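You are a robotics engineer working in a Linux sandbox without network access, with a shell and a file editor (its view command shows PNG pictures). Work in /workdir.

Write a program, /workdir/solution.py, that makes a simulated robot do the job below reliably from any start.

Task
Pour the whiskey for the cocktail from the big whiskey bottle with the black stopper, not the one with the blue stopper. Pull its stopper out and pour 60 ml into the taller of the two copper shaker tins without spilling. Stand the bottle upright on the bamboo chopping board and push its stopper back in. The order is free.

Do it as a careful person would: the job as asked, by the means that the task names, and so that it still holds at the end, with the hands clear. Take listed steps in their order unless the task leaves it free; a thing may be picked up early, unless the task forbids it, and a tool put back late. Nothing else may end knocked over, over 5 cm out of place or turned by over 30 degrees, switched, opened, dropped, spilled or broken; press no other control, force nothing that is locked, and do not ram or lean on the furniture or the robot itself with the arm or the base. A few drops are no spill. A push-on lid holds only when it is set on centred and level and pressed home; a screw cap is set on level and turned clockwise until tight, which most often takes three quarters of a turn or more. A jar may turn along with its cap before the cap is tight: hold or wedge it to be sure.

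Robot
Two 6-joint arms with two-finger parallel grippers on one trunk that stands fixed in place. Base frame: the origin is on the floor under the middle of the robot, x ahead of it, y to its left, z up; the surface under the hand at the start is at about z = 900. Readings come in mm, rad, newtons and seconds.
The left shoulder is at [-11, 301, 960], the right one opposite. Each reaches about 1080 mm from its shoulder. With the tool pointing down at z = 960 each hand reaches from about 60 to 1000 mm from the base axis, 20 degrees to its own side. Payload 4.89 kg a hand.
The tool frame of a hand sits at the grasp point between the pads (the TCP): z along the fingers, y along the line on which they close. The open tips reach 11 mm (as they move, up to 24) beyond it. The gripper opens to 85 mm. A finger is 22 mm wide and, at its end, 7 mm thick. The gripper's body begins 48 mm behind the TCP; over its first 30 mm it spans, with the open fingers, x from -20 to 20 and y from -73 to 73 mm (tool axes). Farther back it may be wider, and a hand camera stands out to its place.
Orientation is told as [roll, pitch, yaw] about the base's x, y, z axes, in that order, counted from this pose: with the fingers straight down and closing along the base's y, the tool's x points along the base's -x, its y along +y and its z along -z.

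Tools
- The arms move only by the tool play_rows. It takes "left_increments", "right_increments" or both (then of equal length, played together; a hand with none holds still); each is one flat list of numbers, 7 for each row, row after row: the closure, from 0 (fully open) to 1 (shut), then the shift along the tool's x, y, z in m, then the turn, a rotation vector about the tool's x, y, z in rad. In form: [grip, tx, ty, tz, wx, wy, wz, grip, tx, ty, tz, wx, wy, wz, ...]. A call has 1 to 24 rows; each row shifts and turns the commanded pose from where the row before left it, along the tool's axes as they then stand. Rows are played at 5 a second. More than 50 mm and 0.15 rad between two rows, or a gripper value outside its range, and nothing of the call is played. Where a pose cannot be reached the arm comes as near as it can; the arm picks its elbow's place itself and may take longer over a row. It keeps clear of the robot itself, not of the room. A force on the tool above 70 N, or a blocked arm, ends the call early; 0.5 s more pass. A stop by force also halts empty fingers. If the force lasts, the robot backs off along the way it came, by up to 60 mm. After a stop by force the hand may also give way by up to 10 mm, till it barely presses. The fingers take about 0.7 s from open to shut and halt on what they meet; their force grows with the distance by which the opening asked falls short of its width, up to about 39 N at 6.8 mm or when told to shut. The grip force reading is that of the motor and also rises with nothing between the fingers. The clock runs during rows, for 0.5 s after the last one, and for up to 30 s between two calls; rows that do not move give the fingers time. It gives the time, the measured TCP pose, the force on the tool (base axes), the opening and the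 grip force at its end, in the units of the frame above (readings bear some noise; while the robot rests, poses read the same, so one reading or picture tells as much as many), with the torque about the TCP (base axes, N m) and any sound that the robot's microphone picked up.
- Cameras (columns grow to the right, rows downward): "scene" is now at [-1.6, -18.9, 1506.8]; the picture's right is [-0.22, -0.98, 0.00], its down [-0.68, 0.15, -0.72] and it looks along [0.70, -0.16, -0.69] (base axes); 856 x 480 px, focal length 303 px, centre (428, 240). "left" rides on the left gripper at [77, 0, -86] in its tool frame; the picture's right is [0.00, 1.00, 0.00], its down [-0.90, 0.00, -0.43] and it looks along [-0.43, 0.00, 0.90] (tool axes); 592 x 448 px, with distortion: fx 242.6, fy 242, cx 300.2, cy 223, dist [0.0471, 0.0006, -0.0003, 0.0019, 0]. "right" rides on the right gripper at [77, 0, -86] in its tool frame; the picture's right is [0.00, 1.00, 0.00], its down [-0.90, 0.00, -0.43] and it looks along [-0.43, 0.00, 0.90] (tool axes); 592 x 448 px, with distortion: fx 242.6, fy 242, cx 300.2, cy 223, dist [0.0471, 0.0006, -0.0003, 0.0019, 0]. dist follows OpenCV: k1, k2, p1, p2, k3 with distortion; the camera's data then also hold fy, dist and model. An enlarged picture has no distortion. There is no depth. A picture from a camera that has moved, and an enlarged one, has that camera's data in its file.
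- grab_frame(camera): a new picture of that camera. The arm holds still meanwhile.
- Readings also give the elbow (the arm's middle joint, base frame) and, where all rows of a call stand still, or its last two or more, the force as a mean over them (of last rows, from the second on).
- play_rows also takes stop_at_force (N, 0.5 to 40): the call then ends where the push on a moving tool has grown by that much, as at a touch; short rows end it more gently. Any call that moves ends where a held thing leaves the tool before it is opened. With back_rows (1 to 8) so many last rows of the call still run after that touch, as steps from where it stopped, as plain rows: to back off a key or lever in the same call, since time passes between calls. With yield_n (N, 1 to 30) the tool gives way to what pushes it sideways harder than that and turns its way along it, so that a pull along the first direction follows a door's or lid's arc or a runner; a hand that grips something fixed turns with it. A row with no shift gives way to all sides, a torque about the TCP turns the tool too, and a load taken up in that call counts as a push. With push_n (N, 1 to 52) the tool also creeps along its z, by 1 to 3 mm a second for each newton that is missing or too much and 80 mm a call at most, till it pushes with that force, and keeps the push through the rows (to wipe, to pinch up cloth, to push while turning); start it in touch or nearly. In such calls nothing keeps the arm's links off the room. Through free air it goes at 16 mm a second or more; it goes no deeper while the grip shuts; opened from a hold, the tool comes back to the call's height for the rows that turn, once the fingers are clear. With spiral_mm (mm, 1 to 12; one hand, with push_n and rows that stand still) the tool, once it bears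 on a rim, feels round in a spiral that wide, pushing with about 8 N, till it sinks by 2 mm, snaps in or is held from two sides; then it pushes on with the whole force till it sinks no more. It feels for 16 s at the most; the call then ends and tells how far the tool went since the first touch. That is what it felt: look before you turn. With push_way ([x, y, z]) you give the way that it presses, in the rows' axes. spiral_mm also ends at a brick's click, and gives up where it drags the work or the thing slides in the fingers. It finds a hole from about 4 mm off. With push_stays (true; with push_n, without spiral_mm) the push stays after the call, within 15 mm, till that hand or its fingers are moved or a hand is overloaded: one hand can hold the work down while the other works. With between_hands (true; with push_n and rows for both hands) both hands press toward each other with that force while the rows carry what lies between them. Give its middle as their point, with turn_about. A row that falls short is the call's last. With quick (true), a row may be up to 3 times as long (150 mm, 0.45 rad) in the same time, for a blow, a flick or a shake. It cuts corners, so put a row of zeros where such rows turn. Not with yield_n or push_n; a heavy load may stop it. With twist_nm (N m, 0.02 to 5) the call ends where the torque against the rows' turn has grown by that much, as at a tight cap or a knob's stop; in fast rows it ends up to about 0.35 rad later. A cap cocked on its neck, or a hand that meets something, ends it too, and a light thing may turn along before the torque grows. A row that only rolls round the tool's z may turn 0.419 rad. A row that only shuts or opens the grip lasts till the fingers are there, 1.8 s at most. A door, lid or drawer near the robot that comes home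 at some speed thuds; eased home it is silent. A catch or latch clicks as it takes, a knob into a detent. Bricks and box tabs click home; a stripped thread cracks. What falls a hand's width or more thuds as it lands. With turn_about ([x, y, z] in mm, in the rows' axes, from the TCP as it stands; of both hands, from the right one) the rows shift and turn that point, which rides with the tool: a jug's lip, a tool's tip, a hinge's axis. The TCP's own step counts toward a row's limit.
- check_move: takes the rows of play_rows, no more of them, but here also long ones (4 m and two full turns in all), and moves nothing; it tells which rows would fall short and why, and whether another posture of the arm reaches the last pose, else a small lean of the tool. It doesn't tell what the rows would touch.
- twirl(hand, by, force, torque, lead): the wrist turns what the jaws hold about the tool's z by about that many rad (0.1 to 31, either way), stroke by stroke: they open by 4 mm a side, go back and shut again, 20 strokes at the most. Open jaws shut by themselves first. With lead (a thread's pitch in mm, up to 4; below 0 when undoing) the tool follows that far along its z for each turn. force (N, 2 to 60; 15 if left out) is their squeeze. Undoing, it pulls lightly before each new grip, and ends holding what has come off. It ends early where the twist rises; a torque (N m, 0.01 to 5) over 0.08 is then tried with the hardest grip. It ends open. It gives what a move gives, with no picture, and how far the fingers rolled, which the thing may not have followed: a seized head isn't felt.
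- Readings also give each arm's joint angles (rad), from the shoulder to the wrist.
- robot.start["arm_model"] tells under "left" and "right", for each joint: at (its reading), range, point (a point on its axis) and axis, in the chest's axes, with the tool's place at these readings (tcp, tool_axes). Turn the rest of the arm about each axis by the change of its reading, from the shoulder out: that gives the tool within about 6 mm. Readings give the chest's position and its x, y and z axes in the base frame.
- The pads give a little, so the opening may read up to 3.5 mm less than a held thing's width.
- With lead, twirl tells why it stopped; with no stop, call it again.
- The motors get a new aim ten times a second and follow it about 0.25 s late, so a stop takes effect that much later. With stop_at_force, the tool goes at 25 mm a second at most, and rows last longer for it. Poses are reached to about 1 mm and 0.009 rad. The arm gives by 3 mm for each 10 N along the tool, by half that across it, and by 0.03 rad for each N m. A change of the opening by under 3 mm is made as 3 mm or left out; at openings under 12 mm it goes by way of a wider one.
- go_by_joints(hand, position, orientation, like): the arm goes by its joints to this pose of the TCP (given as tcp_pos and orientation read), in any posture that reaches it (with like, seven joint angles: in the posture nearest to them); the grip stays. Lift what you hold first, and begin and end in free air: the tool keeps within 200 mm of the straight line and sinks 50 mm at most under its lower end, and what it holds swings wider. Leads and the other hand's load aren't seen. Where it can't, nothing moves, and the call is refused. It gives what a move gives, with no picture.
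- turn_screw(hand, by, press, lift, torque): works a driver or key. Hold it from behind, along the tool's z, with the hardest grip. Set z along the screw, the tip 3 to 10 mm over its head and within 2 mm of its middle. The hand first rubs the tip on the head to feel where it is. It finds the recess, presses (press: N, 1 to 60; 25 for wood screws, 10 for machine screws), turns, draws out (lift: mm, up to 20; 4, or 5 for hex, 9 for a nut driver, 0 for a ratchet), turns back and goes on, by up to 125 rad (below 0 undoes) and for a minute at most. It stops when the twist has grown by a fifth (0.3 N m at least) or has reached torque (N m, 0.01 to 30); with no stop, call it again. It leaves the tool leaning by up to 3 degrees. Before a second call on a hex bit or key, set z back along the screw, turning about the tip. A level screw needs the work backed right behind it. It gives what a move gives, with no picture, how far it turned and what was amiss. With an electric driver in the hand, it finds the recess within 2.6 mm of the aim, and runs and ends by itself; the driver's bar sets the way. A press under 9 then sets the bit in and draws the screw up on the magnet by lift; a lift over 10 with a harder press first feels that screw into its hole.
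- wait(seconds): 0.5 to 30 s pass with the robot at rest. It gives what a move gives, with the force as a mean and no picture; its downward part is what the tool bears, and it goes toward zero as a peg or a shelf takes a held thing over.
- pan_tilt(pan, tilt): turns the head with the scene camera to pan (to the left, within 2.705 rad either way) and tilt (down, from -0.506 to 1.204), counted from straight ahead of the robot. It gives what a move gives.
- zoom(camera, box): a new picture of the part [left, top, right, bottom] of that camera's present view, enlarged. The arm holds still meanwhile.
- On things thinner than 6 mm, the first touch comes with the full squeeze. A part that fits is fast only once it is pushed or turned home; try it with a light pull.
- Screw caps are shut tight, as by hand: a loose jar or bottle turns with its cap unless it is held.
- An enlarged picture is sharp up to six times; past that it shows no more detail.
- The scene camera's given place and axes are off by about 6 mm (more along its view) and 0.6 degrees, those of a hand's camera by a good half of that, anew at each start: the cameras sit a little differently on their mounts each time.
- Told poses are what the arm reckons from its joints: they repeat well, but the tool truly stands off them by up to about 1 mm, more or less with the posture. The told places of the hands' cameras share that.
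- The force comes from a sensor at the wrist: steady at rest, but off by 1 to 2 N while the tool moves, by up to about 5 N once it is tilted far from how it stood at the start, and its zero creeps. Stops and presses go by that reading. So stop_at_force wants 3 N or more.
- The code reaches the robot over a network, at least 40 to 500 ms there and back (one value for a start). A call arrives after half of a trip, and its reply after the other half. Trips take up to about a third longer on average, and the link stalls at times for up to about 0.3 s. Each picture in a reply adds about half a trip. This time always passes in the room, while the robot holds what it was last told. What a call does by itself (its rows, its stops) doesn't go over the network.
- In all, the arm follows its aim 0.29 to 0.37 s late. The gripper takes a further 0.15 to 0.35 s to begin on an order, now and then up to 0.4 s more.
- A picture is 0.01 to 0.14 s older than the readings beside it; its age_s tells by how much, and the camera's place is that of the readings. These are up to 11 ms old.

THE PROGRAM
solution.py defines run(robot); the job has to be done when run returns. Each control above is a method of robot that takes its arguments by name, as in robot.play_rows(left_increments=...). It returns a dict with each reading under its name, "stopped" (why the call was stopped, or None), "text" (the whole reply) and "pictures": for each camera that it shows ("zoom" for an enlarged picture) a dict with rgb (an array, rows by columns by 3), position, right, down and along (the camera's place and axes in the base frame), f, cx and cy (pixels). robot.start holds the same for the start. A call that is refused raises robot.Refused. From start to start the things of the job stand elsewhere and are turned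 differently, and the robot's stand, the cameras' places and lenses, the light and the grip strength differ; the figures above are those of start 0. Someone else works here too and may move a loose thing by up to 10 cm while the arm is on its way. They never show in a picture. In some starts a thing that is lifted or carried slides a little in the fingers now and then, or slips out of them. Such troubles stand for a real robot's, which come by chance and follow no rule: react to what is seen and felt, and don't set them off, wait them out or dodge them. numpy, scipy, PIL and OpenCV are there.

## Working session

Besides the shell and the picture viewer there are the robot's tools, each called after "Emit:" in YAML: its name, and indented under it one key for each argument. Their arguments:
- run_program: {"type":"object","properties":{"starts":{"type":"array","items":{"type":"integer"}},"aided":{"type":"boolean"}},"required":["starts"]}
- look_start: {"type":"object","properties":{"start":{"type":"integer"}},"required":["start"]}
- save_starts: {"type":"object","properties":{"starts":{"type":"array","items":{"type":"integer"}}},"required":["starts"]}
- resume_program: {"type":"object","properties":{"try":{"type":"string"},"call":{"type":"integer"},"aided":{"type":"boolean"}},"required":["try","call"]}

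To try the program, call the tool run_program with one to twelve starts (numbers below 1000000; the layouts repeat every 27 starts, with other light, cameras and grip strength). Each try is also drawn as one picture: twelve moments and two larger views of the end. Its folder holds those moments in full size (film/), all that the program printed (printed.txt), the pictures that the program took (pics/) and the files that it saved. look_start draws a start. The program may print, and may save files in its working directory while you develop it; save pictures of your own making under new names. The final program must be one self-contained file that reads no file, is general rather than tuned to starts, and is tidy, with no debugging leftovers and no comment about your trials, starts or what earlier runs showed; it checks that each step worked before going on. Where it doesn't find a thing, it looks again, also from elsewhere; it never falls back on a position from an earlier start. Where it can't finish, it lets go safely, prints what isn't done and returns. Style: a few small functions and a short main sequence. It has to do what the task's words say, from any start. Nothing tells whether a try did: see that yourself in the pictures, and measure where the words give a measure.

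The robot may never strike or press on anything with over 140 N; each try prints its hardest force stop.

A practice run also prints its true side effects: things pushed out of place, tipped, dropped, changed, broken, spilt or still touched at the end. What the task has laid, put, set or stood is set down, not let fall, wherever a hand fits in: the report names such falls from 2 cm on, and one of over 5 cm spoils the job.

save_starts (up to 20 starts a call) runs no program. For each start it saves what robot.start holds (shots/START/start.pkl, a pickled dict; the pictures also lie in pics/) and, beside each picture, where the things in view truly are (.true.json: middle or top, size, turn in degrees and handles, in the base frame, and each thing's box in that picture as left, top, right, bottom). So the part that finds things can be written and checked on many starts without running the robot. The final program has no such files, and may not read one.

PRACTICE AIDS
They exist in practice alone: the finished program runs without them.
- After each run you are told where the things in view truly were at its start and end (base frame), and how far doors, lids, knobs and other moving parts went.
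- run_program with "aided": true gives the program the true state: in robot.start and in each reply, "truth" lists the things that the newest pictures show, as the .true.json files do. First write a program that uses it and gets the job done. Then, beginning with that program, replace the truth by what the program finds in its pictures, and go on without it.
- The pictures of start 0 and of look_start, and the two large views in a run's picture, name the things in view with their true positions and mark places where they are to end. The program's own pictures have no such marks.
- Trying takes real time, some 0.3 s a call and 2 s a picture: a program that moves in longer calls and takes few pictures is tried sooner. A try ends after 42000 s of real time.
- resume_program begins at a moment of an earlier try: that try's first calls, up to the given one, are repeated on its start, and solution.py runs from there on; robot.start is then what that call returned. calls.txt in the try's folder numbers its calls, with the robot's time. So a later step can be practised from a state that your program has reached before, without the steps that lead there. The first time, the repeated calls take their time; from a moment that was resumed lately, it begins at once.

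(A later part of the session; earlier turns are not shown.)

```bash
cd /workdir && sed -n 330,620p src/c_steps.py
```

```text
def snapped(hand):
    return hand.heard.rfind("snap") > hand.heard.rfind("pop")


def seat_stopper(scene):
    """Feel the cork into the mouth, push it down and let it go."""
    right = scene.right
    cork = measure_cork(scene)
    touch = pose(scene.foot + UP * MOUTH_Z, scene.azimuth) @ np.linalg.inv(cork)
    clear = raised(touch, CORK_REACH - cork[0, 3] + 20)
    right.move(raised(clear, 25), clear)
    right.rest()
    if not right.feel(raised(touch, -25), 5, speed=2):
        raise Trouble("the bottle was not felt under the cork")
    pushes = [{"push_n": 9}, {"push_n": 25, "spiral_mm": 7}]
    while right.at[2, 3] > touch[2, 3] - 10 and not snapped(right):
        if not pushes or not right.holds(STOPPER_GAP):
            raise Trouble("the cork did not find the mouth")
        right.play([right.aim] * 6, push_way=list(-right.at[2, :3] @ TOOL_AXES), **pushes.pop(0))
    if not snapped(right) and np.linalg.norm((right.at[:3, 3] - scene.foot)[:2]) > 14:
        raise Trouble("the cork sank beside the neck")
    right.jaws(70)
    scene.open = False
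    right.go(raised(right.aim, 50))


def push_stopper(scene):
    right = scene.right
    scene.open = scene.open and right.holds(STOPPER_GAP)    # else it has to be seen in the neck
    take_body(scene)
    if scene.open:
        seat_stopper(scene)
    if not snapped(right):
        top = pose(scene.foot + UP * (STOPPER_TOP + 24), scene.azimuth, 90)
        right.move(raised(top, 35))
        right.jaws(0)
        right.feel(raised(top, -10), 5, speed=2)
        right.play([right.aim] * 10, push_n=50)
        right.go(raised(top, 35))
    if not snapped(right):
        raise Trouble("the stopper did not snap home")
    right.go(PARKED, speed=32)
    let_go(scene)
    locate_bottle(scene)


# ---------------------------------------------------------------- pouring

READY_TILT = 68.0       # short of pouring, however full the bottle is
PORTION_ML, TOP_UP_ML = 33.0, 6.0       # the largest portion, and what is left for the last


def flow_tilt(ullage):
    """The tilt at which whiskey starts to run when its level stands that far below the band."""
    return 78.7 + (ullage - 85.5) / 5.25


def tilt_for(portion):
    """How far beyond that tilt one tip has to go to pour so many ml."""
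    return (max(portion, 0) / 3.65) ** (2 / 3)


def sight_band(scene, picture):
    """Where the head camera sees the front of the held bottle's band."""
    neck = (scene.left.at @ scene.hold @ [0, 0, BAND_Z, 1])[:3]
    band = find_band(picture, neck + np.cross(UP, sideways(picture, neck)) * BAND_WIDTH / 2, 60)
    if band is None or abs(band[0][2] - neck[2]) > 40:
        raise Trouble("the bottle has slid far in the fingers")
    return band[0]


def lift_by_body(scene):
    take_body(scene)
    go_to_tin(scene)
    carry(scene, pose(scene.foot + UP * 25, scene.azimuth), speed=8)
    carry(scene, pose(scene.foot + UP * 200, scene.azimuth))
    neck = scene.foot + UP * (200 + BAND_Z)
    scene.cameras.turn_head(neck)
    sight_band(scene, scene.cameras.zoom("scene", neck, 220))


def read_ullage(scene):
    """Hold the bottle up straight, however it has slid. Returns the level's depth below the band."""
    left = scene.left
    for _ in range(3):
        carry(scene, pose(SHOW_AT, -90))
        scene.cameras.turn_head(SHOW_AT + UP * 110)
        left.rest()
        foot = (left.at @ scene.hold)[:3, 3]
        picture = scene.cameras.zoom("scene", foot + UP * 125, 350)
        band, edges = sight_band(scene, picture), find_outline(picture, foot, (25, 60))
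        offset = (band - foot) @ sideways(picture, foot) - edges.mean()
        scale = scene.scale or outline_width(0, foot[0] - picture["position"][0]) / np.ptp(edges)
        neck, lean = true_place(picture, left.at, [foot[0], *band[1:]], scale), np.degrees(-offset / (BAND_Z - 42))
        before, scene.hold = scene.hold, flat_hold(left, pose(neck, -90, lean) @ pose(-UP * BAND_Z))
        if np.linalg.norm(turn_between(before, scene.hold)) < 0.025 and abs(before - scene.hold)[:3, 3].max() < 6:
            scene.scale = scale
            return scale * (band[2] - find_level(picture, foot, edges[0] + 0.45 * offset))
    raise Trouble("the bottle keeps sliding in the fingers")


def go_to_tin(scene):
    """Find the tall tin with the right hand's camera and bring that hand to watch it."""
    for shift in ([0, 0, 0], [60, 170, 0], [-60, -130, 0]):
        scene.right.move(pose(shift) @ PARKED)
        scene.tin = find_tin(scene.cameras.look("right"), [520, -280], 330)
        if scene.tin is not None:
            scene.right.move(pose(scene.tin + [60, -190, 250], 0, 90))
            tin_stays(scene)
            return
    raise Trouble("the tall shaker tin is not to be seen")


def tin_stays(scene):
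    """Look at the tin again; tells whether it stands where it stood."""
    tin = find_tin(scene.cameras.look("right"), scene.tin, 150)
    if tin is None:
        raise Trouble("the tall shaker tin is not to be seen")
    before, scene.tin = scene.tin, tin
    return np.linalg.norm(tin - before) < 8


def over_tin(scene, tilt):
    """The bottle's pose with its neck just over the tin's rim and its body clear of the other bottles."""
    azimuth = max((-90, -75, -60, -45), key=lambda a: min(
        off_line([*scene.neighbours, np.zeros(3)], scene.tin, -heading(a), 270).min(), 90))
    return pose(scene.tin - heading(azimuth) * TIN_RADIUS + UP * 38, azimuth, tilt) @ pose(-UP * (MOUTH_Z - 34))


def check_grip(scene):
    """A bottle that has slid far would swing or fall when tipped."""
    forward, _, upward = (np.linalg.inv(scene.hold) - SIDE_GRIP)[:3, 3]
    if forward < -9 or abs(upward) > 15 or abs(turn_in_fingers(scene)) > 6:
        raise Trouble("the bottle has slid far in the fingers")


def true_up(scene, most=9):
    """Take the held bottle's tilt from a picture. Tells whether it was about as believed."""
    bottle = scene.left.at @ scene.hold
    middle = (bottle @ [0, 0, 125, 1])[:3]
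    scene.cameras.turn_head(middle)
    lean = find_lean(scene.cameras.zoom("scene", middle, 230), bottle, most)
    scene.hold = pose([0, 0, 0], 0, lean) @ scene.hold
    return abs(lean) < 1.5


def lower_to_tin(scene):
    """Bring the neck over the tin, tipped a little short of pouring."""
    check_grip(scene)
    for _ in range(4):
        carry(scene, raised(over_tin(scene, 50), 190))
        if not tin_stays(scene):
            continue
        carry(scene, raised(over_tin(scene, READY_TILT), 50), over_tin(scene, READY_TILT), speed=18)
        for _ in range(3):
            steady = true_up(scene)
            check_grip(scene)
            if not tin_stays(scene):
                break
            if steady:
                return
            carry(scene, over_tin(scene, READY_TILT))
        carry(scene, raised(scene.left.at @ scene.hold, 130))
    raise Trouble("the tin or the bottle does not stay in its place")


def tip(scene, start, beyond):
    """Tip the bottle for a moment that far beyond the tilt at which it starts to run."""
    rise = (1 - np.cos(np.linspace(0, np.pi, 6))) / 2
    up = np.r_[np.linspace(READY_TILT, start - 8, 5)[:-1], start - 8 + (beyond + 8) * rise]
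    places = [over_tin(scene, tilt) for tilt in np.r_[up[1:], [up[-1]] * 3, up[::-1]]]
    if scene.left.play([place @ np.linalg.inv(scene.hold) for place in places]):
        scene.left.go(places[0] @ np.linalg.inv(scene.hold))


def gauge(scene):
    """Read how much has been poured, and learn from what the last tip gave. Returns the level's depth."""
    ullage = read_ullage(scene)
    scene.full = scene.full or ullage
    before, scene.poured = scene.poured, (ullage - scene.full) * ML_PER_MM
    if scene.beyond:    # warily upward, as too much cannot be taken back
        scene.late += min(0.6 * (scene.beyond - tilt_for(scene.poured - before)), 0.3)
    scene.beyond = None
    return ullage


def pour(scene):
    """Pour in portions, each sized from the level that the one before has left."""
    lift_by_body(scene)
    for _ in range(10):
        ullage = gauge(scene)
        missing = WANTED_ML - scene.poured
        if missing < 3:
            return set_down(scene)
        lower_to_tin(scene)
        scene.beyond = tilt_for(missing if missing < 2 * TOP_UP_ML else min(missing - TOP_UP_ML, PORTION_ML))
        tip(scene, flow_tilt(ullage) + scene.late, scene.beyond)
        if not true_up(scene):      # it has swung in the fingers, so this tip teaches nothing
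            scene.beyond = None
        carry(scene, raised(over_tin(scene, READY_TILT), 50), raised(over_tin(scene, 50), 190), speed=20)
    raise Trouble("the whiskey does not run")


# ---------------------------------------------------------------- the job

def recover(scene):
    """After a trouble: stand the bottle down if it is held, and bring both hands clear."""
    left, right = scene.left, scene.right
    if not scene.open:
        right.jaws(70)
    right.go(raised(right.aim, max(1265 - right.aim[2, 3], 0)), PARKED)
    if scene.hold is not None:
        left.jaws(0)
    if scene.hold is None or left.gap < 15:
        left.jaws(85)
        left.go(drawn_back(left.aim, 85))
        scene.hold, scene.ready = None, False
        scene.shunned.append(scene.azimuth)
        return
    offset = (left.at @ scene.hold)[:3, 3] - scene.foot
    if offset[2] > 20 and only_stopper_in(left):
        return take_over_stopper(scene)
    if np.linalg.norm(offset[:2]) > 30:
        left.go(raised(left.aim, np.clip(300 - offset[2], 0, 190)))
        if scene.ready:     # held by its body, it may have swung in the fingers
            carry(scene, pose(SHOW_AT, -90))
            with suppress(Trouble):
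                true_up(scene, most=40)
    elif offset[2] < 3:
        return let_go(scene)
    set_down(scene, feel_from=300)


def lay_stopper_down(scene):
    """Put a stopper that has not gone back down on the counter."""
    right = scene.right
    right.move(PARKED)
    low = pose(find_bare_counter(scene.cameras.look("right")) + UP * 70, 0, 90)
    right.move(raised(low, 200), low)
    if not right.feel(raised(low, -65), 4):
        raise Trouble("the counter was not felt under the stopper")
    right.jaws(50)
    right.go(raised(low, 200))


def attempt(scene, step):
    """Do a step, recovering and starting it afresh after a trouble. Tells whether it was done."""
    for _ in range(3 if step is recover else 12):
        try:
            step(scene)
            return True
        except (Trouble, scene.robot.Refused) as trouble:
            print("Trouble:", trouble)
            if step is not recover and not attempt(scene, recover):
                break
    return False


def run(robot):
    scene = Scene(robot)
    scene.right.go(PARKED, speed=32)
    opened = attempt(scene, draw_stopper)
    poured = opened and attempt(scene, pour)
    closed = opened and attempt(scene, push_stopper)
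    if scene.open and scene.right.holds(STOPPER_GAP):
        attempt(scene, lay_stopper_down)
    print(f"Measured out: {scene.poured:.0f} ml.")
    if not poured:
        print(f"Not done: pouring {WANTED_ML:.0f} ml into the tall tin.")
    if not closed:
        print("Not done: standing the bottle on the board with its stopper pushed back in.")
```

```bash
cd /workdir && cat src/b_vision.py && cat x_probe.py && cat src/z_debug.py && cat resume_head.py
```

```text
# ---------------------------------------------------------------- pictures

def pixels(picture, points):
    offset = np.asarray(points, float) - picture["position"]
    depth = np.maximum(offset @ picture["along"], 1.0)
    x, y = offset @ picture["right"] / depth, offset @ picture["down"] / depth
    if "dist" in picture:
        k1, k2, p1, p2, _ = picture["dist"]
        r2 = x * x + y * y
        bulge = 1 + r2 * (k1 + r2 * k2)
        x, y = (x * bulge + 2 * p1 * x * y + p2 * (r2 + 2 * x * x),
                y * bulge + 2 * p2 * x * y + p1 * (r2 + 2 * y * y))
    return picture["cx"] + picture["f"] * x, picture["cy"] + picture.get("fy", picture["f"]) * y


def sample(picture, image, points):
    """The values of an image of the picture's size at a grid of points in the room."""
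    u, v = pixels(picture, points)
    return cv2.remap(image, u.astype(np.float32), v.astype(np.float32), cv2.INTER_LINEAR)


def grid(origin, across, columns, down, rows):
    return origin + np.asarray(columns)[None, :, None] * across + np.asarray(rows)[:, None, None] * down


def level_grid(xs, ys, height):
    return grid(UP * height, heading(0), xs, heading(90), ys)


def sideways(picture, points):
    """The level direction square to the camera's line of sight, to its left."""
    left = np.cross(UP, points - picture["position"])
    return left / np.linalg.norm(left, axis=-1, keepdims=True)


def ramp(values, low, high):
    return np.clip((values - low) / (high - low), 0, 1).astype(np.float32)


def tints(colour):
    """How far each pixel has each of the colours that tell the things apart, 0 to 1."""
    red, green, blue = np.moveaxis(colour, -1, 0)
    total = red + green + blue + 0.08
    out = {"green": (ramp((green - red) / total, 0.02, 0.10) * ramp((green - blue) / total, -0.05, -0.01)
                     * ramp((blue - red) / total, -0.04, 0.0)),     # the band's, not that of leaves
           "blue": ramp((blue - green) / total, 0.04, 0.12),
           "amber": ramp((red - blue) / total, 0.10, 0.34),
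           "white": ramp(colour.min(-1), 0.45, 0.7)}
    out["black"] = ramp(colour.max(-1), 0.45, 0.28) * (1 - out["blue"]) * (1 - out["amber"])
    return out


class Cameras:
    """Takes pictures and adds "colour", balanced so that the marble top is white."""

    def __init__(self, robot):
        self.robot, self.white, self.last = robot, {}, {}
        for name, picture in robot.start["pictures"].items():
            rgb = picture["rgb"].reshape(-1, 3).astype(np.float32)
            rgb = rgb[rgb.max(1) < 252]
            self.white[name] = np.median(rgb[rgb.min(1) >= np.percentile(rgb.min(1), 85)], axis=0)

    def balanced(self, name, picture):
        return dict(picture, colour=picture["rgb"].astype(np.float32) / self.white[name])

    def look(self, name):
        self.last[name] = self.balanced(name, self.robot.grab_frame(camera=name)["pictures"][name])
        return self.last[name]

    def turn_head(self, target):
        x, y, z = np.asarray(target) - UP * 1550
        self.robot.pan_tilt(pan=float(np.arctan2(y, x)), tilt=float(np.arctan2(-z, np.hypot(x, y))))
        return self.look("scene")

    def zoom(self, name, target, span):
        """An enlargement, span mm high at target. The camera stands as at its last look."""
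        picture = self.last[name]
        size = np.array(picture["rgb"].shape[1::-1])
        share = span / np.linalg.norm(target - picture["position"]) * picture["f"] / size[1]
        half = size / 2 * np.clip(share, 1 / 6, 0.9)
        middle = np.clip(pixels(picture, target), half, size - half)
        box = [int(n) for n in (*(middle - half), *(middle + half))]
        return self.balanced(name, self.robot.zoom(camera=name, box=box)["pictures"]["zoom"])


# ---------------------------------------------------------------- finding things

# What a bottle looks like from the side, part by part: its tint, its height,
# offsets from the axis where that tint is, and offsets where it is not.
OPEN_RYE = [("green", 232, (-10, 0, 10), (-24, 24)), ("not green", 268, (-8, 0, 8), ()),
            ("not green", 200, (-12, 0, 12), ()), ("not green", 175, (-20, 0, 20), ())]
RYE = [("black", 268, (-11, 0, 11), (-28, 28)), *OPEN_RYE]
WHEAT = [("blue", 268, (-11, 0, 11), (-28, 28)), ("blue", 232, (-10, 0, 10), (-24, 24))]
BITTERS = [("black", 164, (-8, 0, 8), (-24, 24)), ("black", 112, (-16, 0, 16), (-36, 36)),
           ("not green", 112, (-16, 0, 16), ()), ("white", 50, (-14, 0, 14), ())]


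def find_bottle(picture, parts):
    """Roughly where the foot of such a bottle stands, or None."""
    feet = level_grid(np.arange(350, 1100, 5.0), np.arange(-500, 350, 3.0), COUNTER_Z)
    left, tint, score = sideways(picture, feet), tints(picture["colour"]), 1
    tint["green"] = cv2.morphologyEx(tint["green"], cv2.MORPH_CLOSE, np.ones((5, 5)))
    tint["not green"] = 1 - tint["green"]
    for name, height, inside, outside in parts:
        shown = [sample(picture, tint[name], feet + UP * height + left * offset) for offset in inside + outside]
        part = np.mean(shown[:len(inside)], axis=0) - sum(shown[len(inside):]) / 2.5
        score = score * np.clip(part + 0.1 * (name == "white"), 0, 1) ** 0.5
    score = cv2.GaussianBlur(score, (0, 0), 1.0)
    return feet[np.unravel_index(score.argmax(), score.shape)] if score.max() > 0.3 else None


def span_of(profile, places, level):
    """The first and the last place where the profile passes level."""
    above = np.flatnonzero(profile > level)
    if len(above) == 0 or above[0] == 0 or above[-1] == len(profile) - 1:
        return None
    return np.array([np.interp(level, profile[[outer, inner]], places[[outer, inner]])
                     for outer, inner in ((above[0] - 1, above[0]), (above[-1] + 1, above[-1]))])


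def find_band(picture, near, reach, stoppered=False):
    """The middle and the width of the neck's band as seen in the upright plane through near."""
    left = sideways(picture, near)
    across, heights = np.arange(-reach, reach, 0.33), np.arange(-55, 75, 0.33)
    colour = sample(picture, picture["colour"], grid(near, left, across, UP, heights))
    tint = tints(cv2.GaussianBlur(colour, (0, 0), 1))
    mask = cv2.morphologyEx((tint["green"] > 0.5).astype(np.uint8), cv2.MORPH_OPEN, np.ones((5, 5)))
    mask = cv2.morphologyEx(mask, cv2.MORPH_CLOSE, np.ones((31, 13)))
    found = []
    for x, y, w, h, area in cv2.connectedComponentsWithStats(mask)[2][1:]:
        if not (45 < w < 170 and 0.4 < h / w < 1.0 and area > 0.6 * w * h) or x < 22 or y < 10:
            continue
        head = tint["black"][y + h // 2 + w: y + h // 2 + int(1.25 * w), x:x + w]
        if stoppered and (head.size == 0 or head.mean() < 0.5):
            continue
        columns, rows = slice(x - 22, x + w + 22), slice(y - 10, y + h + 10)
        excess = np.maximum(colour[rows, columns, 1] - colour[rows, columns, 0], 0) * (tint["green"][rows, columns] > 0)
        wide = np.percentile(excess, 75, axis=0)
        tall = np.percentile(excess[:, 22 + w // 5:22 + w - w // 5], 75, axis=1)
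        sides = span_of(wide, across[columns], 0.4 * np.median(wide[22:-22]))
        ends = span_of(tall, heights[rows], 0.5 * np.median(tall[10:-10]))
        if sides is not None and ends is not None:
            found.append((near + left * sides.mean() + UP * ends.mean(), sides[1] - sides[0]))
    return min(found, key=lambda band: np.linalg.norm(band[0] - near), default=None)


def find_outline(picture, foot, heights):
    """The bottle's right and left edge between those heights, as offsets from its axis."""
    across = np.arange(-88, 88, 0.25)
    strip = sample(picture, picture["colour"],
                   grid(foot, sideways(picture, foot), across, UP, np.arange(*heights)))
    profile = cv2.GaussianBlur(strip.mean(0, keepdims=True), (0, 0), 1.5)[0]
    edges = span_of(np.abs(np.gradient(profile, across, axis=0)).max(1), across, 0.025)
    if edges is None:
        raise Trouble("the bottle's outline is not to be seen")
    return edges


def outline_width(slant, distance):
    """How wide the bottle looks from that far when its wide side is turned by slant."""
    cos, sin, edges = np.cos(np.radians(slant)), np.sin(np.radians(slant)), []
    for x, y in np.array([[1, 1], [1, -1], [-1, 1], [-1, -1]]) * [HALF_WIDTH - CORNER, HALF_DEPTH - CORNER]:
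        edges += [(x * cos - y * sin + side) * distance / (distance + x * sin + y * cos) for side in (-CORNER, CORNER)]
    return np.ptp(edges, axis=0)


def find_level(picture, foot, edge):
    """The height of the whiskey, read just inside the bottle's right edge, beside the label."""
    left = sideways(picture, foot)
    heights = np.arange(40, 200, 0.1)
    front = foot + np.cross(UP, left) * (HALF_DEPTH - 4.5)
    strip = sample(picture, picture["colour"], grid(front, left, 0.95 * edge + np.arange(3, 8, 0.25), UP, heights))
    red, _, blue = np.moveaxis(strip, -1, 0)
    amber = ((red - blue) / (strip.sum(-1) + 0.3)).mean(1)
    step = np.argmax(np.cumsum(amber - (amber[:200].mean() + amber[-200:].mean()) / 2))
    if not 60 < step < len(heights) - 60 or amber[step - 50:step].mean() < amber[step:step + 50].mean() + 0.08:
        raise Trouble("the whiskey's level is not to be seen")
    below, above = amber[step - 45:step - 20].mean(), amber[step + 20:step + 45].mean()
    return foot[2] + heights[step - 20] + 0.1 * ramp(amber[step - 20:step + 20], above, below).sum()


def true_place(picture, hand, seen, scale):
    """Where a point seen beside the hand truly is, reckoned from the lowest corner of its camera's housing."""
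    offsets = np.arange(-35, 35, 0.5)
    corner = (hand @ HOUSING_CORNER)[:3]
    shade = sample(picture, picture["colour"], grid(corner, hand[:3, 0], offsets, hand[:3, 2], offsets)).mean(-1)
    dark = np.argwhere(cv2.GaussianBlur(shade, (0, 0), 1) < 0.6 * np.median(shade[:8]))
    if len(dark) < 100:
        raise Trouble("the hand is not to be seen")
    up, forward = offsets[0] + 0.5 * dark[:6].mean(0)
    return corner + (seen - corner - forward * hand[:3, 0] - up * hand[:3, 2]) * scale


def find_lean(picture, bottle, most):
    """By how much the bottle's long edges are tipped beyond those of the given pose."""
    leans, across, along = np.linspace(-most, most, 181), np.arange(-120, 62, 0.4), np.arange(-75.0, 75.0)
    sharpness = []
    for lean in leans:
        face = bottle @ pose([0, -HALF_DEPTH, 90], 0, lean)
        strip = sample(picture, picture["colour"], grid(face[:3, 3], face[:3, 0], across, face[:3, 2], along))
        sharpness.append(np.square(np.diff(strip.mean(0), axis=0)).sum())
    if max(sharpness) < 2 * np.median(sharpness):
        raise Trouble("the bottle's edges are not to be seen")
    return leans[cv2.GaussianBlur(np.array([sharpness]), (0, 0), 2).argmax()]


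def fit_outline(solid, corners, size):
    """How well a polygon, drawn in a patch of that size, fits at best, and the patch's column and row there."""
    shape = cv2.fillPoly(np.zeros(size, np.float32), [np.round(corners * 16).astype(np.int32)], 1, shift=4)
    edges = shape - cv2.GaussianBlur(shape, (0, 0), 4)
    _, fit, _, place = cv2.minMaxLoc(cv2.matchTemplate(solid, edges, cv2.TM_CCORR))
    return fit / np.maximum(edges, 0).sum(), *place


def find_eye_error(picture, hand):
    """How far an open hand's camera sits off its told place, in the hand's axes, from the fingertips; or None."""
    step, middle, tips = 0.2, (hand @ [8, 0, -11, 1])[:3], []
    offsets = np.arange(-18, 30, step)
    for outward in (-hand[:3, 1], hand[:3, 1]):
        plane = grid(middle + outward * 42.5, outward, offsets, hand[:3, 2], offsets)
        solid = ramp(sample(picture, picture["colour"], plane).max(-1), 0.85, 0.35)
        fit, column, row = fit_outline(solid, FINGER_OUTLINE / step + 25, (100, 110))
        if fit < 0.25:
            return None
        tips.append(plane[row + 25, column + 25])
    _, gap, skew = (tips[1] - tips[0]) @ hand[:3, :3]
    eye = middle - (np.mean(tips, axis=0) - picture["position"]) * 85 / gap
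    return (eye - picture["position"]) @ hand[:3, :3] if abs(skew) < 1.2 else None


def find_cork(picture, hand):
    """The pose of the cork's tip in a hand that is seen along its closing line, before the wall; or None."""
    step = 0.25
    across, along = np.arange(-58, 58, step), np.arange(-40, 75, step)
    colour = sample(picture, picture["colour"], grid(hand[:3, 3], hand[:3, 2], across, hand[:3, 0], along))
    wall = np.linspace(colour[:, :15].mean(1), colour[:, -15:].mean(1), len(across), axis=1)
    solid = ramp((np.abs(colour - wall) / (wall + 0.02)).max(-1), 0.08, 0.25)
    solid = cv2.morphologyEx(solid, cv2.MORPH_CLOSE, np.ones((7, 7)))
    tip, fits = np.array([140, 220]), []
    for lean in np.arange(-25, 25.1, 0.5):
        corners = STOPPER_OUTLINE @ pose([0, 0, 0], lean)[:2, :2] / step + tip
        fits.append((*fit_outline(solid, corners, (250, 280)), lean))
    fit, *corner, lean = max(fits)
    column, row = tip + corner
    finger = span_of(solid[row - 190:row - 160].mean(0), across, 0.9)
    if finger is None or fit < 0.25 or abs(across[column] - finger.mean()) > 14:
        return None
    return pose([CORK_REACH, 0, across[column] - finger.mean()], 0, -90 - lean)


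def rim_scores(picture, middles):
    """How well a dark mouth of the tall tin's size and height shows at each of these places."""
    shade = np.log(cv2.GaussianBlur(picture["colour"].mean(-1), (0, 0), 0.6) + 0.05)
    seen = np.ones_like(shade)
    steps = []
    for way in map(heading, range(0, 360, 10)):
        outside, inside = middles + way * (TIN_RADIUS + 2), middles + way * (TIN_RADIUS - 4)
        step = sample(picture, shade, outside) - sample(picture, shade, inside)
        steps.append(ramp(step, 0, 0.8) * sample(picture, seen, outside))
    return np.mean(steps, axis=0)


def find_tin(picture, near, reach):
    """The middle of the tall tin's rim, or None."""
    for half, step in ((reach, 3.0), (6, 0.5)):
        offsets = np.arange(-half, half + step, step)
        middles = level_grid(near[0] + offsets, near[1] + offsets, COUNTER_Z + TIN_HEIGHT)
        scores = cv2.GaussianBlur(rim_scores(picture, middles), (0, 0), 1 / step)
        near = middles[np.unravel_index(scores.argmax(), scores.shape)]
    return near if scores.max() > 0.55 else None


def find_board(picture):
    """Places on the board with room for the bottle's foot, their room, and what lies on the board."""
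    step = 3.0
    places = level_grid(np.arange(290, 900, step), np.arange(-300, 550, step), BOARD_Z)
    colour = cv2.GaussianBlur(sample(picture, picture["colour"], places), (0, 0), 1.5) + 0.03
    red, green, blue = np.moveaxis(colour, -1, 0)
    wood = ((blue < 0.6 * red) & (green > 0.55 * red) & (green < 0.85 * red) & (red > 0.4)).astype(np.uint8)
    count, labels, stats, _ = cv2.connectedComponentsWithStats(cv2.morphologyEx(wood, cv2.MORPH_OPEN, np.ones((9, 9))))
    if count < 2 or stats[1:, 4].max() * step ** 2 < 40000:
        return None
    board = labels == 1 + stats[1:, 4].argmax()
    hues = np.log(np.dstack([red, (green / red) ** 3, blue / red]))
    bare = board & (np.abs(hues - np.median(hues[board], axis=0)).max(-1) < 0.3)
    whole = cv2.fillConvexPoly(np.zeros_like(wood), cv2.convexHull(cv2.findNonZero(board.astype(np.uint8))), 1)
    clutter = (cv2.erode(whole, np.ones((11, 11))) > 0) & ~bare
    clutter = cv2.morphologyEx(clutter.astype(np.uint8), cv2.MORPH_OPEN, np.ones((3, 3))) > 0
    room = cv2.distanceTransform(((whole > 0) & ~clutter).astype(np.uint8), cv2.DIST_L2, 5) * step
    roomy = room[::3, ::3] > 60
    return places[::3, ::3][roomy], room[::3, ::3][roomy], places[::3, ::3][clutter[::3, ::3]]


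def find_bare_counter(picture):
    """The middle of the widest stretch of bare marble before the right arm."""
    places = level_grid(np.arange(380, 800, 3.0), np.arange(-700, -280, 3.0), COUNTER_Z)
    bare = sample(picture, tints(picture["colour"])["white"], places) > 0.3
    room = cv2.distanceTransform(np.pad(bare, 1).astype(np.uint8), cv2.DIST_L2, 5)[1:-1, 1:-1]
    return places[np.unravel_index(room.argmax(), room.shape)]


from PIL import Image
def run(robot):
    SPY.append(Spy(robot)); r = SPY[0]
    r.start = dict(robot.start, pictures={n: {'rgb': np.array(Image.open(f'/workdir/runs/048_start93/pics/000_{n}.png').convert('RGB'))} for n in ('scene', 'left', 'right')})
    s = Scene(r); s.left.closure = 1.0; right = s.right
    s.cameras.look('right'); c = r.truth['rye whiskey bottle']['centre']
    s.foot, s.azimuth, s.ready, s.open = np.array([c[0] + .5, c[1] - .7, 918]), -90, True, True
    s.hold = flat_hold(s.left, pose(s.foot, s.azimuth))
    grip = pose(s.foot + UP * (STOPPER_TOP + 3), s.azimuth, 90)
    right.feel(grip, 6, speed=5); right.jaws(0); right.move(raised(grip, 12), speed=3)
    print('END heard', right.heard)
    right.jaws(60); right.feel(raised(grip, -34), 6); right.jaws(0)
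    right.move(raised(grip, 45), speed=3); s.cameras.look('right'); print('END deep', right.gap, _cork(), right.heard)
    right.go(raised(grip, 65), PARKED, speed=32); s.cameras.look('right'); print('END parked', right.gap, _cork())
    print('END push', attempt(s, push_stopper), s.right.heard, r.truth.get('cork stopper'))


# ======== development only
np.set_printoptions(legacy='1.25', precision=1, suppress=True, linewidth=200)
import traceback, builtins
LOG = open('log.txt', 'w')
def print(*a):
    builtins.print(*a, file=LOG, flush=True)
    if str(a[0]).startswith(('Trouble', 'END', 'Not done', 'Traceback')): builtins.print(*[str(x)[-300:] for x in a])
class Spy:
    def __init__(s, robot):
        s.robot, s.start, s.n, s.truth, s.r = robot, robot.start, 0, {}, dict(robot.start)
        s.Refused = robot.Refused; s.fresh = {}
    def __getattr__(s, name):
        def call(**kw):
            r = getattr(s.robot, name)(**kw); s.n += 1
            if 'time' in r: s.r = r
            s.fresh = {}
            for t in r.get('truth', []):
                k = t['name']
                if k == 'cork stopper' and abs((t['yaw'] - 142)) < 2 and t['centre'][2] == 1158 and t['centre'][0] > 690 and t['centre'][1] < -150: continue
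                s.truth[k] = s.fresh[k] = t
            extra = {k: v for k, v in r.items() if not k.startswith(('left_', 'right_', 'left j', 'right j', 'chest', 'head', 'time', 'text', 'pictures', 'truth', 'taken', 'every', 'stopped in')) and v is not None and 'times;' not in k and name != 'check_move'}
            if 'leant' in r.get('text', ''): print('Trouble LEANT', s.n)
            if 'as much as was asked' in extra.get('stopped', ''): extra['stopped'] = extra['stopped'][:17] + ' touch'
            opts = {k: v for k, v in kw.items() if 'increments' not in k and k != 'push_way'} if name == 'play_rows' else {}
            if extra or opts:
                h = 'left' if 'left_increments' in kw else 'right'
                print(f'   #{s.n} t={s.r["time"]} {name} {opts} {h}', r.get(h + '_tcp_pos'), 'F', r.get(h + '_force'), 'gap', r.get(h + '_finger_gap'), str(extra)[:330])
            if name == 'grab_frame' or name == 'zoom':
                for k, h in (('rye whiskey bottle', 'left'), ('cork stopper', 'right')):
                    H = getattr(SC[0], h) if SC else None
                    if k in s.fresh and H is not None and H.closure == 1:
                        t = s.fresh[k]; p = (np.linalg.inv(H.at) @ [*t['centre'], 1])[:3]
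                        if h not in LAST or np.linalg.norm(p - LAST[h]) > 2:
                            LAST[h] = p; print(f'   #{s.n} t={s.r["time"]} in {h}', p, 'tilt', t['tilt'], 'yaw', t['yaw'], 'gap', H.gap)
            return r
        return call
SC = []; SPY = []; LAST = {}
def _trace(name, after=None):
    f = globals()[name]
    def g(*a, **k):
        n0 = SPY[0].n; out = f(*a, **k)
        print(f'{name} #{n0}-{SPY[0].n} t={SPY[0].r["time"]}', after(out, *a) if after else '')
        return out
    globals()[name] = g
def _err(k, p):
    t = SPY[0].truth.get(k)
    return None if t is None or p is None else (np.array(p) - t['centre'])[:2]
def _rye():
    t = SPY[0].truth.get('rye whiskey bottle'); return t and (t['centre'], t['yaw'], t['tilt'])
def _cork():
    t = SPY[0].truth.get('cork stopper')
    return t and ((np.linalg.inv(SC[0].right.at) @ [*t['centre'], 1])[:3], t['tilt'])
_init = Scene.__init__
def _i(self, robot): _init(self, robot); SC.append(self)
Scene.__init__ = _i
_trace('survey', lambda o, s: ('err', _err('rye whiskey bottle', s.foot), s.neighbours))
_trace('sight_bottle', lambda o, s: (round(float(o), 1), 'err', _err('rye whiskey bottle', s.foot), _rye()))
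_trace('locate_bottle', lambda o, s: ('err', _err('rye whiskey bottle', s.foot)))
_trace('plan_neck_grip', lambda o, s: o)
_trace('measure_turn', lambda o, s: (o, 'true', _rye() and (_rye()[1] + 104 + 90) % 180 - 90))
_trace('choose_place', lambda o, s, t: o)
_trace('measure_cork', lambda o, s: ('tip', o[:3, 3], 'middle', (o @ [0, 0, 16.5, 1])[:3], 'tilt', round(float(np.degrees(o[2, 2])), 1), 'true', _cork()))
_trace('tin_stays', lambda o, s: (o, 'err', _err('large copper shaker tin', s.tin)))
_trace('find_lean', lambda o, p, b, m: ('lean', round(float(o), 2), 'believed', round(float(np.degrees(np.arccos(b[2, 2]))), 2), 'true', _rye()))
_trace('find_eye_error', lambda o, p, h: o)
_trace('set_down')
_trace('read_ullage', lambda o, s: ('ullage', round(float(o), 2), 'ml', round(float((o - (s.full or o)) * ML_PER_MM), 1), 'grip', (np.linalg.inv(s.hold) - SIDE_GRIP)[[0, 2], 3], round(float(turn_in_fingers(s)), 1), 'hold', (s.hold @ [0, 0, 129, 1])[:3], 'true', _rye() and (np.linalg.inv(s.left.at) @ [*_rye()[0], 1])[:3], 'axis', np.degrees(s.left.at[1:3, 1]).round(2).tolist()))
_trace('draw_stopper')
_trace('push_stopper', lambda o, s: s.right.heard)
_outline = find_outline
def find_outline(*a):
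    o = _outline(*a); print('      outline', o, round(float(np.ptp(o)), 1)); return o
_jaws = Hand.jaws
def _j(s, o):
    _jaws(s, o)
    if o == 0: print('   shut', s.side, s.gap, s.force)
Hand.jaws = _j
_tip = tip
def tip(scene, start, beyond):
    print('tip #%d start' % SPY[0].n, round(start, 2), 'beyond', round(beyond, 2), 'poured', round(scene.poured, 1))
    if DRY:
        scene.beyond = None
        _tip(scene, 77, -7); globals()['WANTED_ML'] = -100
    else:
        _tip(scene, start, beyond)
        print('   after tip:')
_run = run
def run(robot):
    SPY.append(Spy(robot))
    try:
        _run(SPY[0])
        s = SC[0]
        if not DRY and not s.open and s.tin is not None:
            s.right.move(PARKED, pose(s.tin + [77, 0, 130], 0, 90)); s.cameras.look('right'); s.cameras.zoom('right', s.tin, 130)
            s.right.move(PARKED)
    except Exception: print(traceback.format_exc())
    t = SPY[0].truth.get('cork stopper')
    print('END poured', round(SC[0].poured, 1), 'heard', SC[0].right.heard, t and (t['centre'], t['tilt']))
from PIL import Image
def resumed(robot, run_dir, foot, azimuth, neighbours, tin):
    SPY.append(Spy(robot)); r = SPY[0]
    r.start = dict(robot.start, pictures={n: {'rgb': np.array(Image.open(f'/workdir/runs/{run_dir}/pics/000_{n}.png').convert('RGB'))} for n in ('scene', 'left', 'right')})
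    s = Scene(r); s.left.closure = s.right.closure = 1.0; s.right.heard = 'pop'
    s.foot, s.azimuth, s.ready, s.open = np.array(foot, float), azimuth, True, True
    s.neighbours = [np.array([*n, 900.]) for n in neighbours]; s.tin = np.array([*tin, 1076.])
    return s
def finish(s):
    print('END push', attempt(s, push_stopper))
    s.right.move(PARKED, pose(s.tin + [77, 0, 130], 0, 90)); s.cameras.look('right'); s.cameras.zoom('right', s.tin, 130); s.right.move(PARKED)
    print('END poured', round(s.poured, 1), s.right.heard)
```

```bash
cd /workdir && grep -h "spiral_mm" runs/*/log.txt | sed -E 's/.*gap [0-9.]+ //' | sed -E 's/[0-9.]+/N/g' | sort | uniq -c | sort -rn | head -20; ls runs | tail -20; tail -30 runs/051*/log.txt
```

```text
     25 {'stopped': 'stopped in row N (right hand): it sank and bears again, or is held from two sides; the commanded pose is now the measured one', 'the right tool went since the first touch': [-N, N, -N], 'heard': 'snap'}
     18 {'stopped': 'stopped in row N (right hand): it sank and bears again, or is held from two sides; the commanded pose is now the measured one', 'the right tool went since the first touch': [N, -N, -N], 'heard': 'snap'}
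     13 {'stopped': 'stopped in row N (right hand): it sank and bears again, or is held from two sides; the commanded pose is now the measured one', 'the right tool went since the first touch': [-N, -N, -N], 'heard': 'snap'}
      9 {'the right tool went since the first touch': [-N, -N, N]}
      9 {'stopped': 'stopped in row N (right hand): it sank and bears again, or is held from two sides; the commanded pose is now the measured one', 'the right tool went since the first touch': [N, N, -N], 'heard': 'snap'}
      5 {'the right tool went since the first touch': [-N, N, -N]}
      5 {'the right tool went since the first touch': [-N, -N, -N]}
      3 {'stopped': 'stopped in row N (right hand): it sank and bears again, or is held from two sides; the commanded pose is now the measured one', 'the right tool went since the first touch': [-N, N, -N]}
      2 {'the right tool went since the first touch': [-N, N, N]}
      2 {'stopped': 'stopped in row N (right hand): it sank and bears again, or is held from two sides; the commanded pose is now the measured one', 'the right tool went since the first touch': [N, -N, -N]}
      1 {'the right tool went since the first touch': [N, N, N]}
      1 {'the right tool went since the first touch': [N, N, -N]}
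      1 {'the right tool went since the first touch': [N, -N, N]}
      1 {'the right tool went since the first touch': [N, -N, -N]}
      1 {'stopped': 'stopped in row N (right hand): it sank and bears again, or is held from two sides; the commanded pose is now the measured one', 'the right tool went since the first touch': [N, N, -N]}
      1 {'stopped': 'stopped in row N (right hand): it sank and bears again, or is held from two sides; the commanded pose is now the measured one', 'the right tool went since the first touch': [-N, -N, -N]}
044_start222
044_start223
045_start213
046_start213
047_start213
048_start125
048_start205
048_start213
048_start220
048_start222
048_start59
048_start70
048_start76
048_start83
048_start91
048_start93
048_start96
049_start93
050_start93
051_start93
   shut left 57.1 [-2.7  0.6  4.1]
measure_cork #132-136 t=339.8 ('tip', array([35. ,  0. , -6.6]), 'middle', array([18.5,  0. , -6.1]), 'tilt', 1.5, 'true', (array([-8.9, -1.6,  7.2]), 26))
   #139 t=349.5 play_rows {'stop_at_force': 5} right [507.1, -2.6, 1198.3] F [0.0, 0.2, 1.1] gap 36.8 {'stopped': 'stopped in row 21 touch'}
   shut right 0.0 [0.7 0.1 0.1]
   #144 t=359.4 play_rows {'stop_at_force': 5} right [506.8, 1.4, 1232.5] F [0.6, 0.1, 1.0] gap 0.0 {'stopped': 'stopped in row 13 touch'}
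   #145 t=362.1 play_rows {'push_n': 50} right [506.2, 1.3, 1232.2] F [0.8, 2.9, 50.5] gap 0.0 {}
Trouble: the stopper did not snap home
   #147 t=365.8 play_rows {} right [506.6, 1.3, 1232.3] F [0.6, 0.1, 0.5] gap 70.0 {'heard': 'thud, thud'}
   #148 t=371.2 play_rows {} right [471.1, -471.1, 1374.6] F [0.5, 0.5, 0.4] gap 70.0 {'heard': 'thud'}
   shut left 56.9 [-0.1  1.2  2.9]
Trouble: the bottle's neck is not to be seen
find_eye_error #163-163 t=394.5 None
find_eye_error #165-165 t=396.8 None
find_eye_error #167-167 t=400.0 [-1.8 -3.5 -1.2]
survey #167-178 t=408.7 ('err', array([ 4., -1.]), [array([ 805., -254.,  900.]), array([ 615., -182.,  900.])])
plan_neck_grip #179-180 t=410.7 (-45, 30)
Trouble: the bottle's neck is not to be seen
find_eye_error #189-189 t=425.3 [-1.4 -3.7 -1.5]
survey #189-200 t=434.0 ('err', array([ 4., -1.]), [array([ 800., -251.,  900.]), array([ 615., -182.,  900.])])
plan_neck_grip #201-202 t=435.9 (-55, 30)
Trouble: the bottle's neck is not to be seen
find_eye_error #211-211 t=450.3 [-1.4 -3.7 -1.4]
survey #211-222 t=459.1 ('err', array([ 4., -1.]), [array([ 805., -254.,  900.]), array([ 620., -185.,  900.])])
plan_neck_grip #223-224 t=461.3 (-35, 30)
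Trouble: the bottle's neck is not to be seen
find_eye_error #233-233 t=475.4 [-1.6 -3.6 -1.1]
survey #233-244 t=484.3 ('err', array([ 4., -1.]), [array([ 805., -254.,  900.]), array([ 615., -182.,  900.])])
plan_neck_grip #245-246 t=486.3 (-65, 30)
Trouble: the bottle's neck is not to be seen
END push False popthud, thudthud {'name': 'cork stopper', 'centre': [502.0, -10.0, 1193.0], 'size': [35.0, 35.0, 32.0], 'yaw': -82.0, 'tilt': 0, 'foot_top_z': [1176.0, 1209.0]}
```

```bash
cd /workdir && grep -H "spiral_mm" runs/*/log.txt | grep -v "it sank" | cut -c1-260; echo; head -40 runs/051*/log.txt | cut -c1-260
```

```text
runs/014_start14/log.txt:   #105 t=210.5 play_rows {'push_n': 25, 'spiral_mm': 7} right [500.8, -4.7, 1211.4] F [2.4, 1.0, 7.5] gap 34.7 {'the right tool went since the first touch': [-0.6, -6.3, -1.9]}
runs/014_start14/log.txt:   #125 t=270.3 play_rows {'push_n': 25, 'spiral_mm': 7} right [490.5, 5.9, 1196.2] F [1.6, 5.9, 6.9] gap 34.7 {'the right tool went since the first touch': [-1.4, -5.5, 0.2]}
runs/014_start15/log.txt:   #106 t=235.5 play_rows {'push_n': 25, 'spiral_mm': 7} right [490.5, 106.1, 1209.3] F [-0.1, 1.8, 8.1] gap 34.4 {'the right tool went since the first touch': [-1.7, 4.0, -0.7]}
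runs/014_start15/log.txt:   #127 t=300.2 play_rows {'push_n': 25, 'spiral_mm': 7} right [486.0, 97.4, 1210.2] F [5.7, 1.0, 7.6] gap 34.4 {'the right tool went since the first touch': [-6.6, -4.2, 0.3]}
runs/014_start15/log.txt:   #148 t=364.6 play_rows {'push_n': 25, 'spiral_mm': 7} right [487.6, 102.1, 1208.9] F [2.6, -1.9, 7.5] gap 34.4 {'the right tool went since the first touch': [-6.5, -0.1, -0.1]}
runs/014_start15/log.txt:   #169 t=431.3 play_rows {'push_n': 25, 'spiral_mm': 7} right [503.6, 98.8, 1193.2] F [-2.8, -0.9, 8.2] gap 34.0 {'the right tool went since the first touch': [4.4, 0.5, -0.6]}
runs/014_start18/log.txt:   #130 t=268.3 play_rows {'push_n': 25, 'spiral_mm': 7} right [496.2, 102.6, 1213.6] F [4.3, -0.8, 8.5] gap 34.6 {'the right tool went since the first touch': [-4.3, -3.4, -0.3]}
runs/014_start18/log.txt:   #151 t=336.2 play_rows {'push_n': 25, 'spiral_mm': 7} right [495.8, 99.6, 1213.8] F [5.5, 4.7, 9.9] gap 34.6 {'the right tool went since the first touch': [-4.1, -7.8, 0.1]}
runs/014_start18/log.txt:   #172 t=404.3 play_rows {'push_n': 25, 'spiral_mm': 7} right [493.1, 109.3, 1212.8] F [5.2, 1.2, 9.0] gap 34.6 {'the right tool went since the first touch': [-7.3, -1.3, -0.5]}
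runs/014_start18/log.txt:   #193 t=472.4 play_rows {'push_n': 25, 'spiral_mm': 7} right [505.5, 106.4, 1213.9] F [-1.7, 4.4, 7.4] gap 34.6 {'the right tool went since the first touch': [3.1, -4.6, 0.4]}
runs/014_start19/log.txt:   #105 t=202.1 play_rows {'push_n': 25, 'spiral_mm': 7} right [497.0, 27.2, 1195.3] F [2.0, -8.2, 7.9] gap 34.8 {'the right tool went since the first touch': [-1.7, 1.6, -4.1]}
runs/014_start19/log.txt:   #126 t=259.9 play_rows {'push_n': 25, 'spiral_mm': 7} right [495.7, 20.8, 1210.9] F [3.3, 0.7, 5.5] gap 34.8 {'the right tool went since the first touch': [1.0, -6.7, -1.7]}
runs/014_start19/log.txt:   #164 t=348.8 play_rows {'push_n': 25, 'spiral_mm': 7} right [490.9, 22.8, 1211.7] F [6.5, 0.4, 9.4] gap 34.8 {'the right tool went since the first touch': [-1.8, -5.9, -0.1]}
runs/014_start22/log.txt:   #106 t=218.6 play_rows {'push_n': 25, 'spiral_mm': 7} right [474.0, 114.1, 1195.8] F [6.0, 3.2, 7.4] gap 34.4 {'the right tool went since the first touch': [-4.6, -2.8, 0.6]}
runs/014_start23/log.txt:   #108 t=215.4 play_rows {'push_n': 25, 'spiral_mm': 7} right [486.0, 52.1, 1212.8] F [-2.7, -0.1, 7.8] gap 34.9 {'the right tool went since the first touch': [-3.4, 4.8, -1.5]}
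runs/014_start23/log.txt:   #129 t=273.7 play_rows {'push_n': 25, 'spiral_mm': 7} right [487.5, 51.0, 1212.7] F [-1.8, -1.7, 9.2] gap 34.9 {'the right tool went since the first touch': [-6.7, 1.7, -0.2]}
runs/014_start23/log.txt:   #150 t=332.4 play_rows {'push_n': 25, 'spiral_mm': 7} right [494.3, 56.1, 1212.6] F [-3.0, 0.5, 7.0] gap 34.9 {'the right tool went since the first touch': [0.9, 5.7, 0.0]}
runs/014_start23/log.txt:   #171 t=391.2 play_rows {'push_n': 25, 'spiral_mm': 7} right [491.5, 53.5, 1212.5] F [-0.8, -3.1, 9.5] gap 34.9 {'the right tool went since the first touch': [-6.2, 1.6, -0.1]}
runs/022_start53/log.txt:   #106 t=196.1 play_rows {'push_n': 25, 'spiral_mm': 7} right [479.1, 1.7, 1197.3] F [6.0, 2.6, 7.7] gap 34.9 {'the right tool went since the first touch': [-5.9, -3.6, 0.4]}
runs/022_start59/log.txt:   #118 t=246.2 play_rows {'push_n': 25, 'spiral_mm': 7} right [490.8, 60.8, 1194.9] F [1.8, 5.2, 9.0] gap 34.4 {'the right tool went since the first touch': [-2.4, -2.8, 0.3]}
runs/022_start67/log.txt:   #112 t=206.6 play_rows {'push_n': 25, 'spiral_mm': 7} right [489.4, 10.9, 1196.9] F [6.5, 0.1, 8.7] gap 34.9 {'the right tool went since the first touch': [-4.7, -3.5, 0.4]}
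runs/033_start78/log.txt:   #166 t=330.3 play_rows {'push_n': 25, 'spiral_mm': 7} right [484.2, 111.1, 1205.3] F [7.7, 0.3, 6.6] gap 33.9 {'the right tool went since the first touch': [-5.5, -1.9, 0.9]}
runs/033_start78/log.txt:   #188 t=389.3 play_rows {'push_n': 25, 'spiral_mm': 7} right [486.7, 119.4, 1215.8] F [-2.0, -0.2, 9.6] gap 0.0 {'the right tool went since the first touch': [-3.5, 4.5, 0.1]}
runs/035_start92/log.txt:   #112 t=232.3 play_rows {'push_n': 25, 'spiral_mm': 7} right [477.9, 41.3, 1198.4] F [8.1, -7.2, 9.0] gap 34.8 {'the right tool went since the first touch': [-7.8, 4.6, 1.2]}
runs/043_start96/log.txt:   #147 t=327.1 play_rows {'push_n': 25, 'spiral_mm': 7} right [476.9, 89.4, 1195.9] F [5.8, 2.3, 7.5] gap 34.6 {'the right tool went since the first touch': [-5.0, -2.5, 0.5]}

   #1 t=90.7 in left [11.6 -0.3 31.3] tilt 0 yaw -90.0 gap 56.9
   #2 t=93.8 play_rows {'stop_at_force': 6} right [486.5, 5.5, 1195.0] F [0.8, -0.1, 0.9] gap 85.2 {}
   shut right 34.8 [ 0.6 -0.3  1. ]
END heard 
   #6 t=105.4 play_rows {'stop_at_force': 6} right [486.5, 5.0, 1171.7] F [0.6, 0.1, 1.2] gap 60.4 {}
   shut right 34.4 [ 0.7 -0.3  1.2]
   #8 t=113.5 play_rows {} right [486.5, 5.4, 1239.8] F [0.7, 0.3, -0.4] gap 34.4 {'heard': 'pop'}
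   #10 t=114.5 in right [-4.2 -0.5 -1.5] tilt 1 yaw -90.0 gap 34.4
END deep 34.4 (array([-4.2, -0.5, -1.5]), 1) pop
   #12 t=119.0 in right [-0.9  0.2 -0.7] tilt 4 yaw 9.0 gap 34.0
END parked 34.0 (array([-0.9,  0.2, -0.7]), 4)
   #19 t=129.7 play_rows {} right [409.3, -153.6, 1435.4] F [1.0, -0.1, 0.0] gap 34.0 {'right hand out of reach, approached as far as the arm can': 'row 4 (row 4: joint 3 at its end (1 is at the shoulder); short by 20.0 mm and 0.017 rad)'}
Trouble: the right hand did not get through (out of reach)
   shut left 56.9 [-0.4  1.9  1.1]
sight_bottle #27-29 t=145.8 (4.0, 'err', array([ 4.5, -1.2]), ([486.0, 7.0, 1047.0], -90.0, 0))
locate_bottle #26-29 t=145.8 ('err', array([ 4.5, -1.2]))
   #31 t=152.4 play_rows {'stop_at_force': 5} left [490.7, 26.8, 1022.7] F [-0.6, -0.4, 2.2] gap 85.2 {}
   shut left 57.1 [-3.7  1.4  4.3]
   #39 t=164.8 play_rows {} right [409.2, -154.0, 1435.3] F [0.9, -0.1, -0.1] gap 34.0 {'right hand out of reach, approached as far as the arm can': 'row 4 (row 4: joint 3 at its end (1 is at the shoulder); short by 20.0 mm and 0.017 rad)'}
Trouble: the right hand did not get through (out of reach)
   shut left 57.1 [-4.   0.8  3. ]
   #48 t=181.8 in right [-0.5 -0.3  5.1] tilt 5 yaw 9.0 gap 34.0
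sight_bottle #47-49 t=181.8 (3.1, 'err', array([ 4.1, -1.9]), ([489.0, 6.0, 1047.0], -90.0, 0))
locate_bottle #46-49 t=181.8 ('err', array([ 4.1, -1.9]))
   #51 t=188.3 play_rows {'stop_at_force': 5} left [492.8, 25.1, 1022.0] F [-1.1, -0.6, 3.1] gap 85.2 {}
   shut left 56.9 [-3.6  0.4  5. ]
   #54 t=191.9 in left [ 9.7  0.5 31. ] tilt 0 yaw -89.0 gap 56.9
   #59 t=200.8 play_rows {} right [409.8, -153.4, 1435.2] F [1.4, 0.1, 0.1] gap 34.0 {'right hand out of reach, approached as far as the arm can': 'row 4 (row 4: joint 3 at its end (1 is at the shoulder); short by 20.0 mm and 0.017 rad)'}
Trouble: the right hand did not get through (out of reach)
   shut left 56.9 [0.6 1.7 2.9]
sight_bottle #67-69 t=216.7 (4.3, 'err', array([ 4.4, -1.1]), ([493.0, 5.0, 1047.0], -89.0, 0))
locate_bottle #66-69 t=216.7 ('err', array([ 4.4, -1.1]))
   #71 t=223.3 play_rows {'stop_at_force': 5} left [497.8, 25.4, 1021.2] F [-0.6, -0.7, 2.8] gap 85.2 {}
   shut left 57.1 [-3.5  0.6  4.9]
   #74 t=226.8 in left [11.4  0.2 32.2] tilt 0 yaw -89.0 gap 57.1
   #79 t=235.8 play_rows {} right [409.5, -153.7, 1434.8] F [0.7, 0.1, 0.3] gap 34.0 {'right hand out of reach, approached as far as the arm can': 'row 4 (row 4: joint 3 at its end (1 is at the shoulder); short by 20.0 mm and 0.017 rad)'}
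Trouble: the right hand did not get through (out of reach)
   shut left 57.1 [-3.4  0.9  5.4]
sight_bottle #87-89 t=252.4 (4.1, 'err', array([ 4.2, -1.6]), ([497.0, 4.0, 1047.0], -90.0, 0))
locate_bottle #86-89 t=252.4 ('err', array([ 4.2, -1.6]))
```

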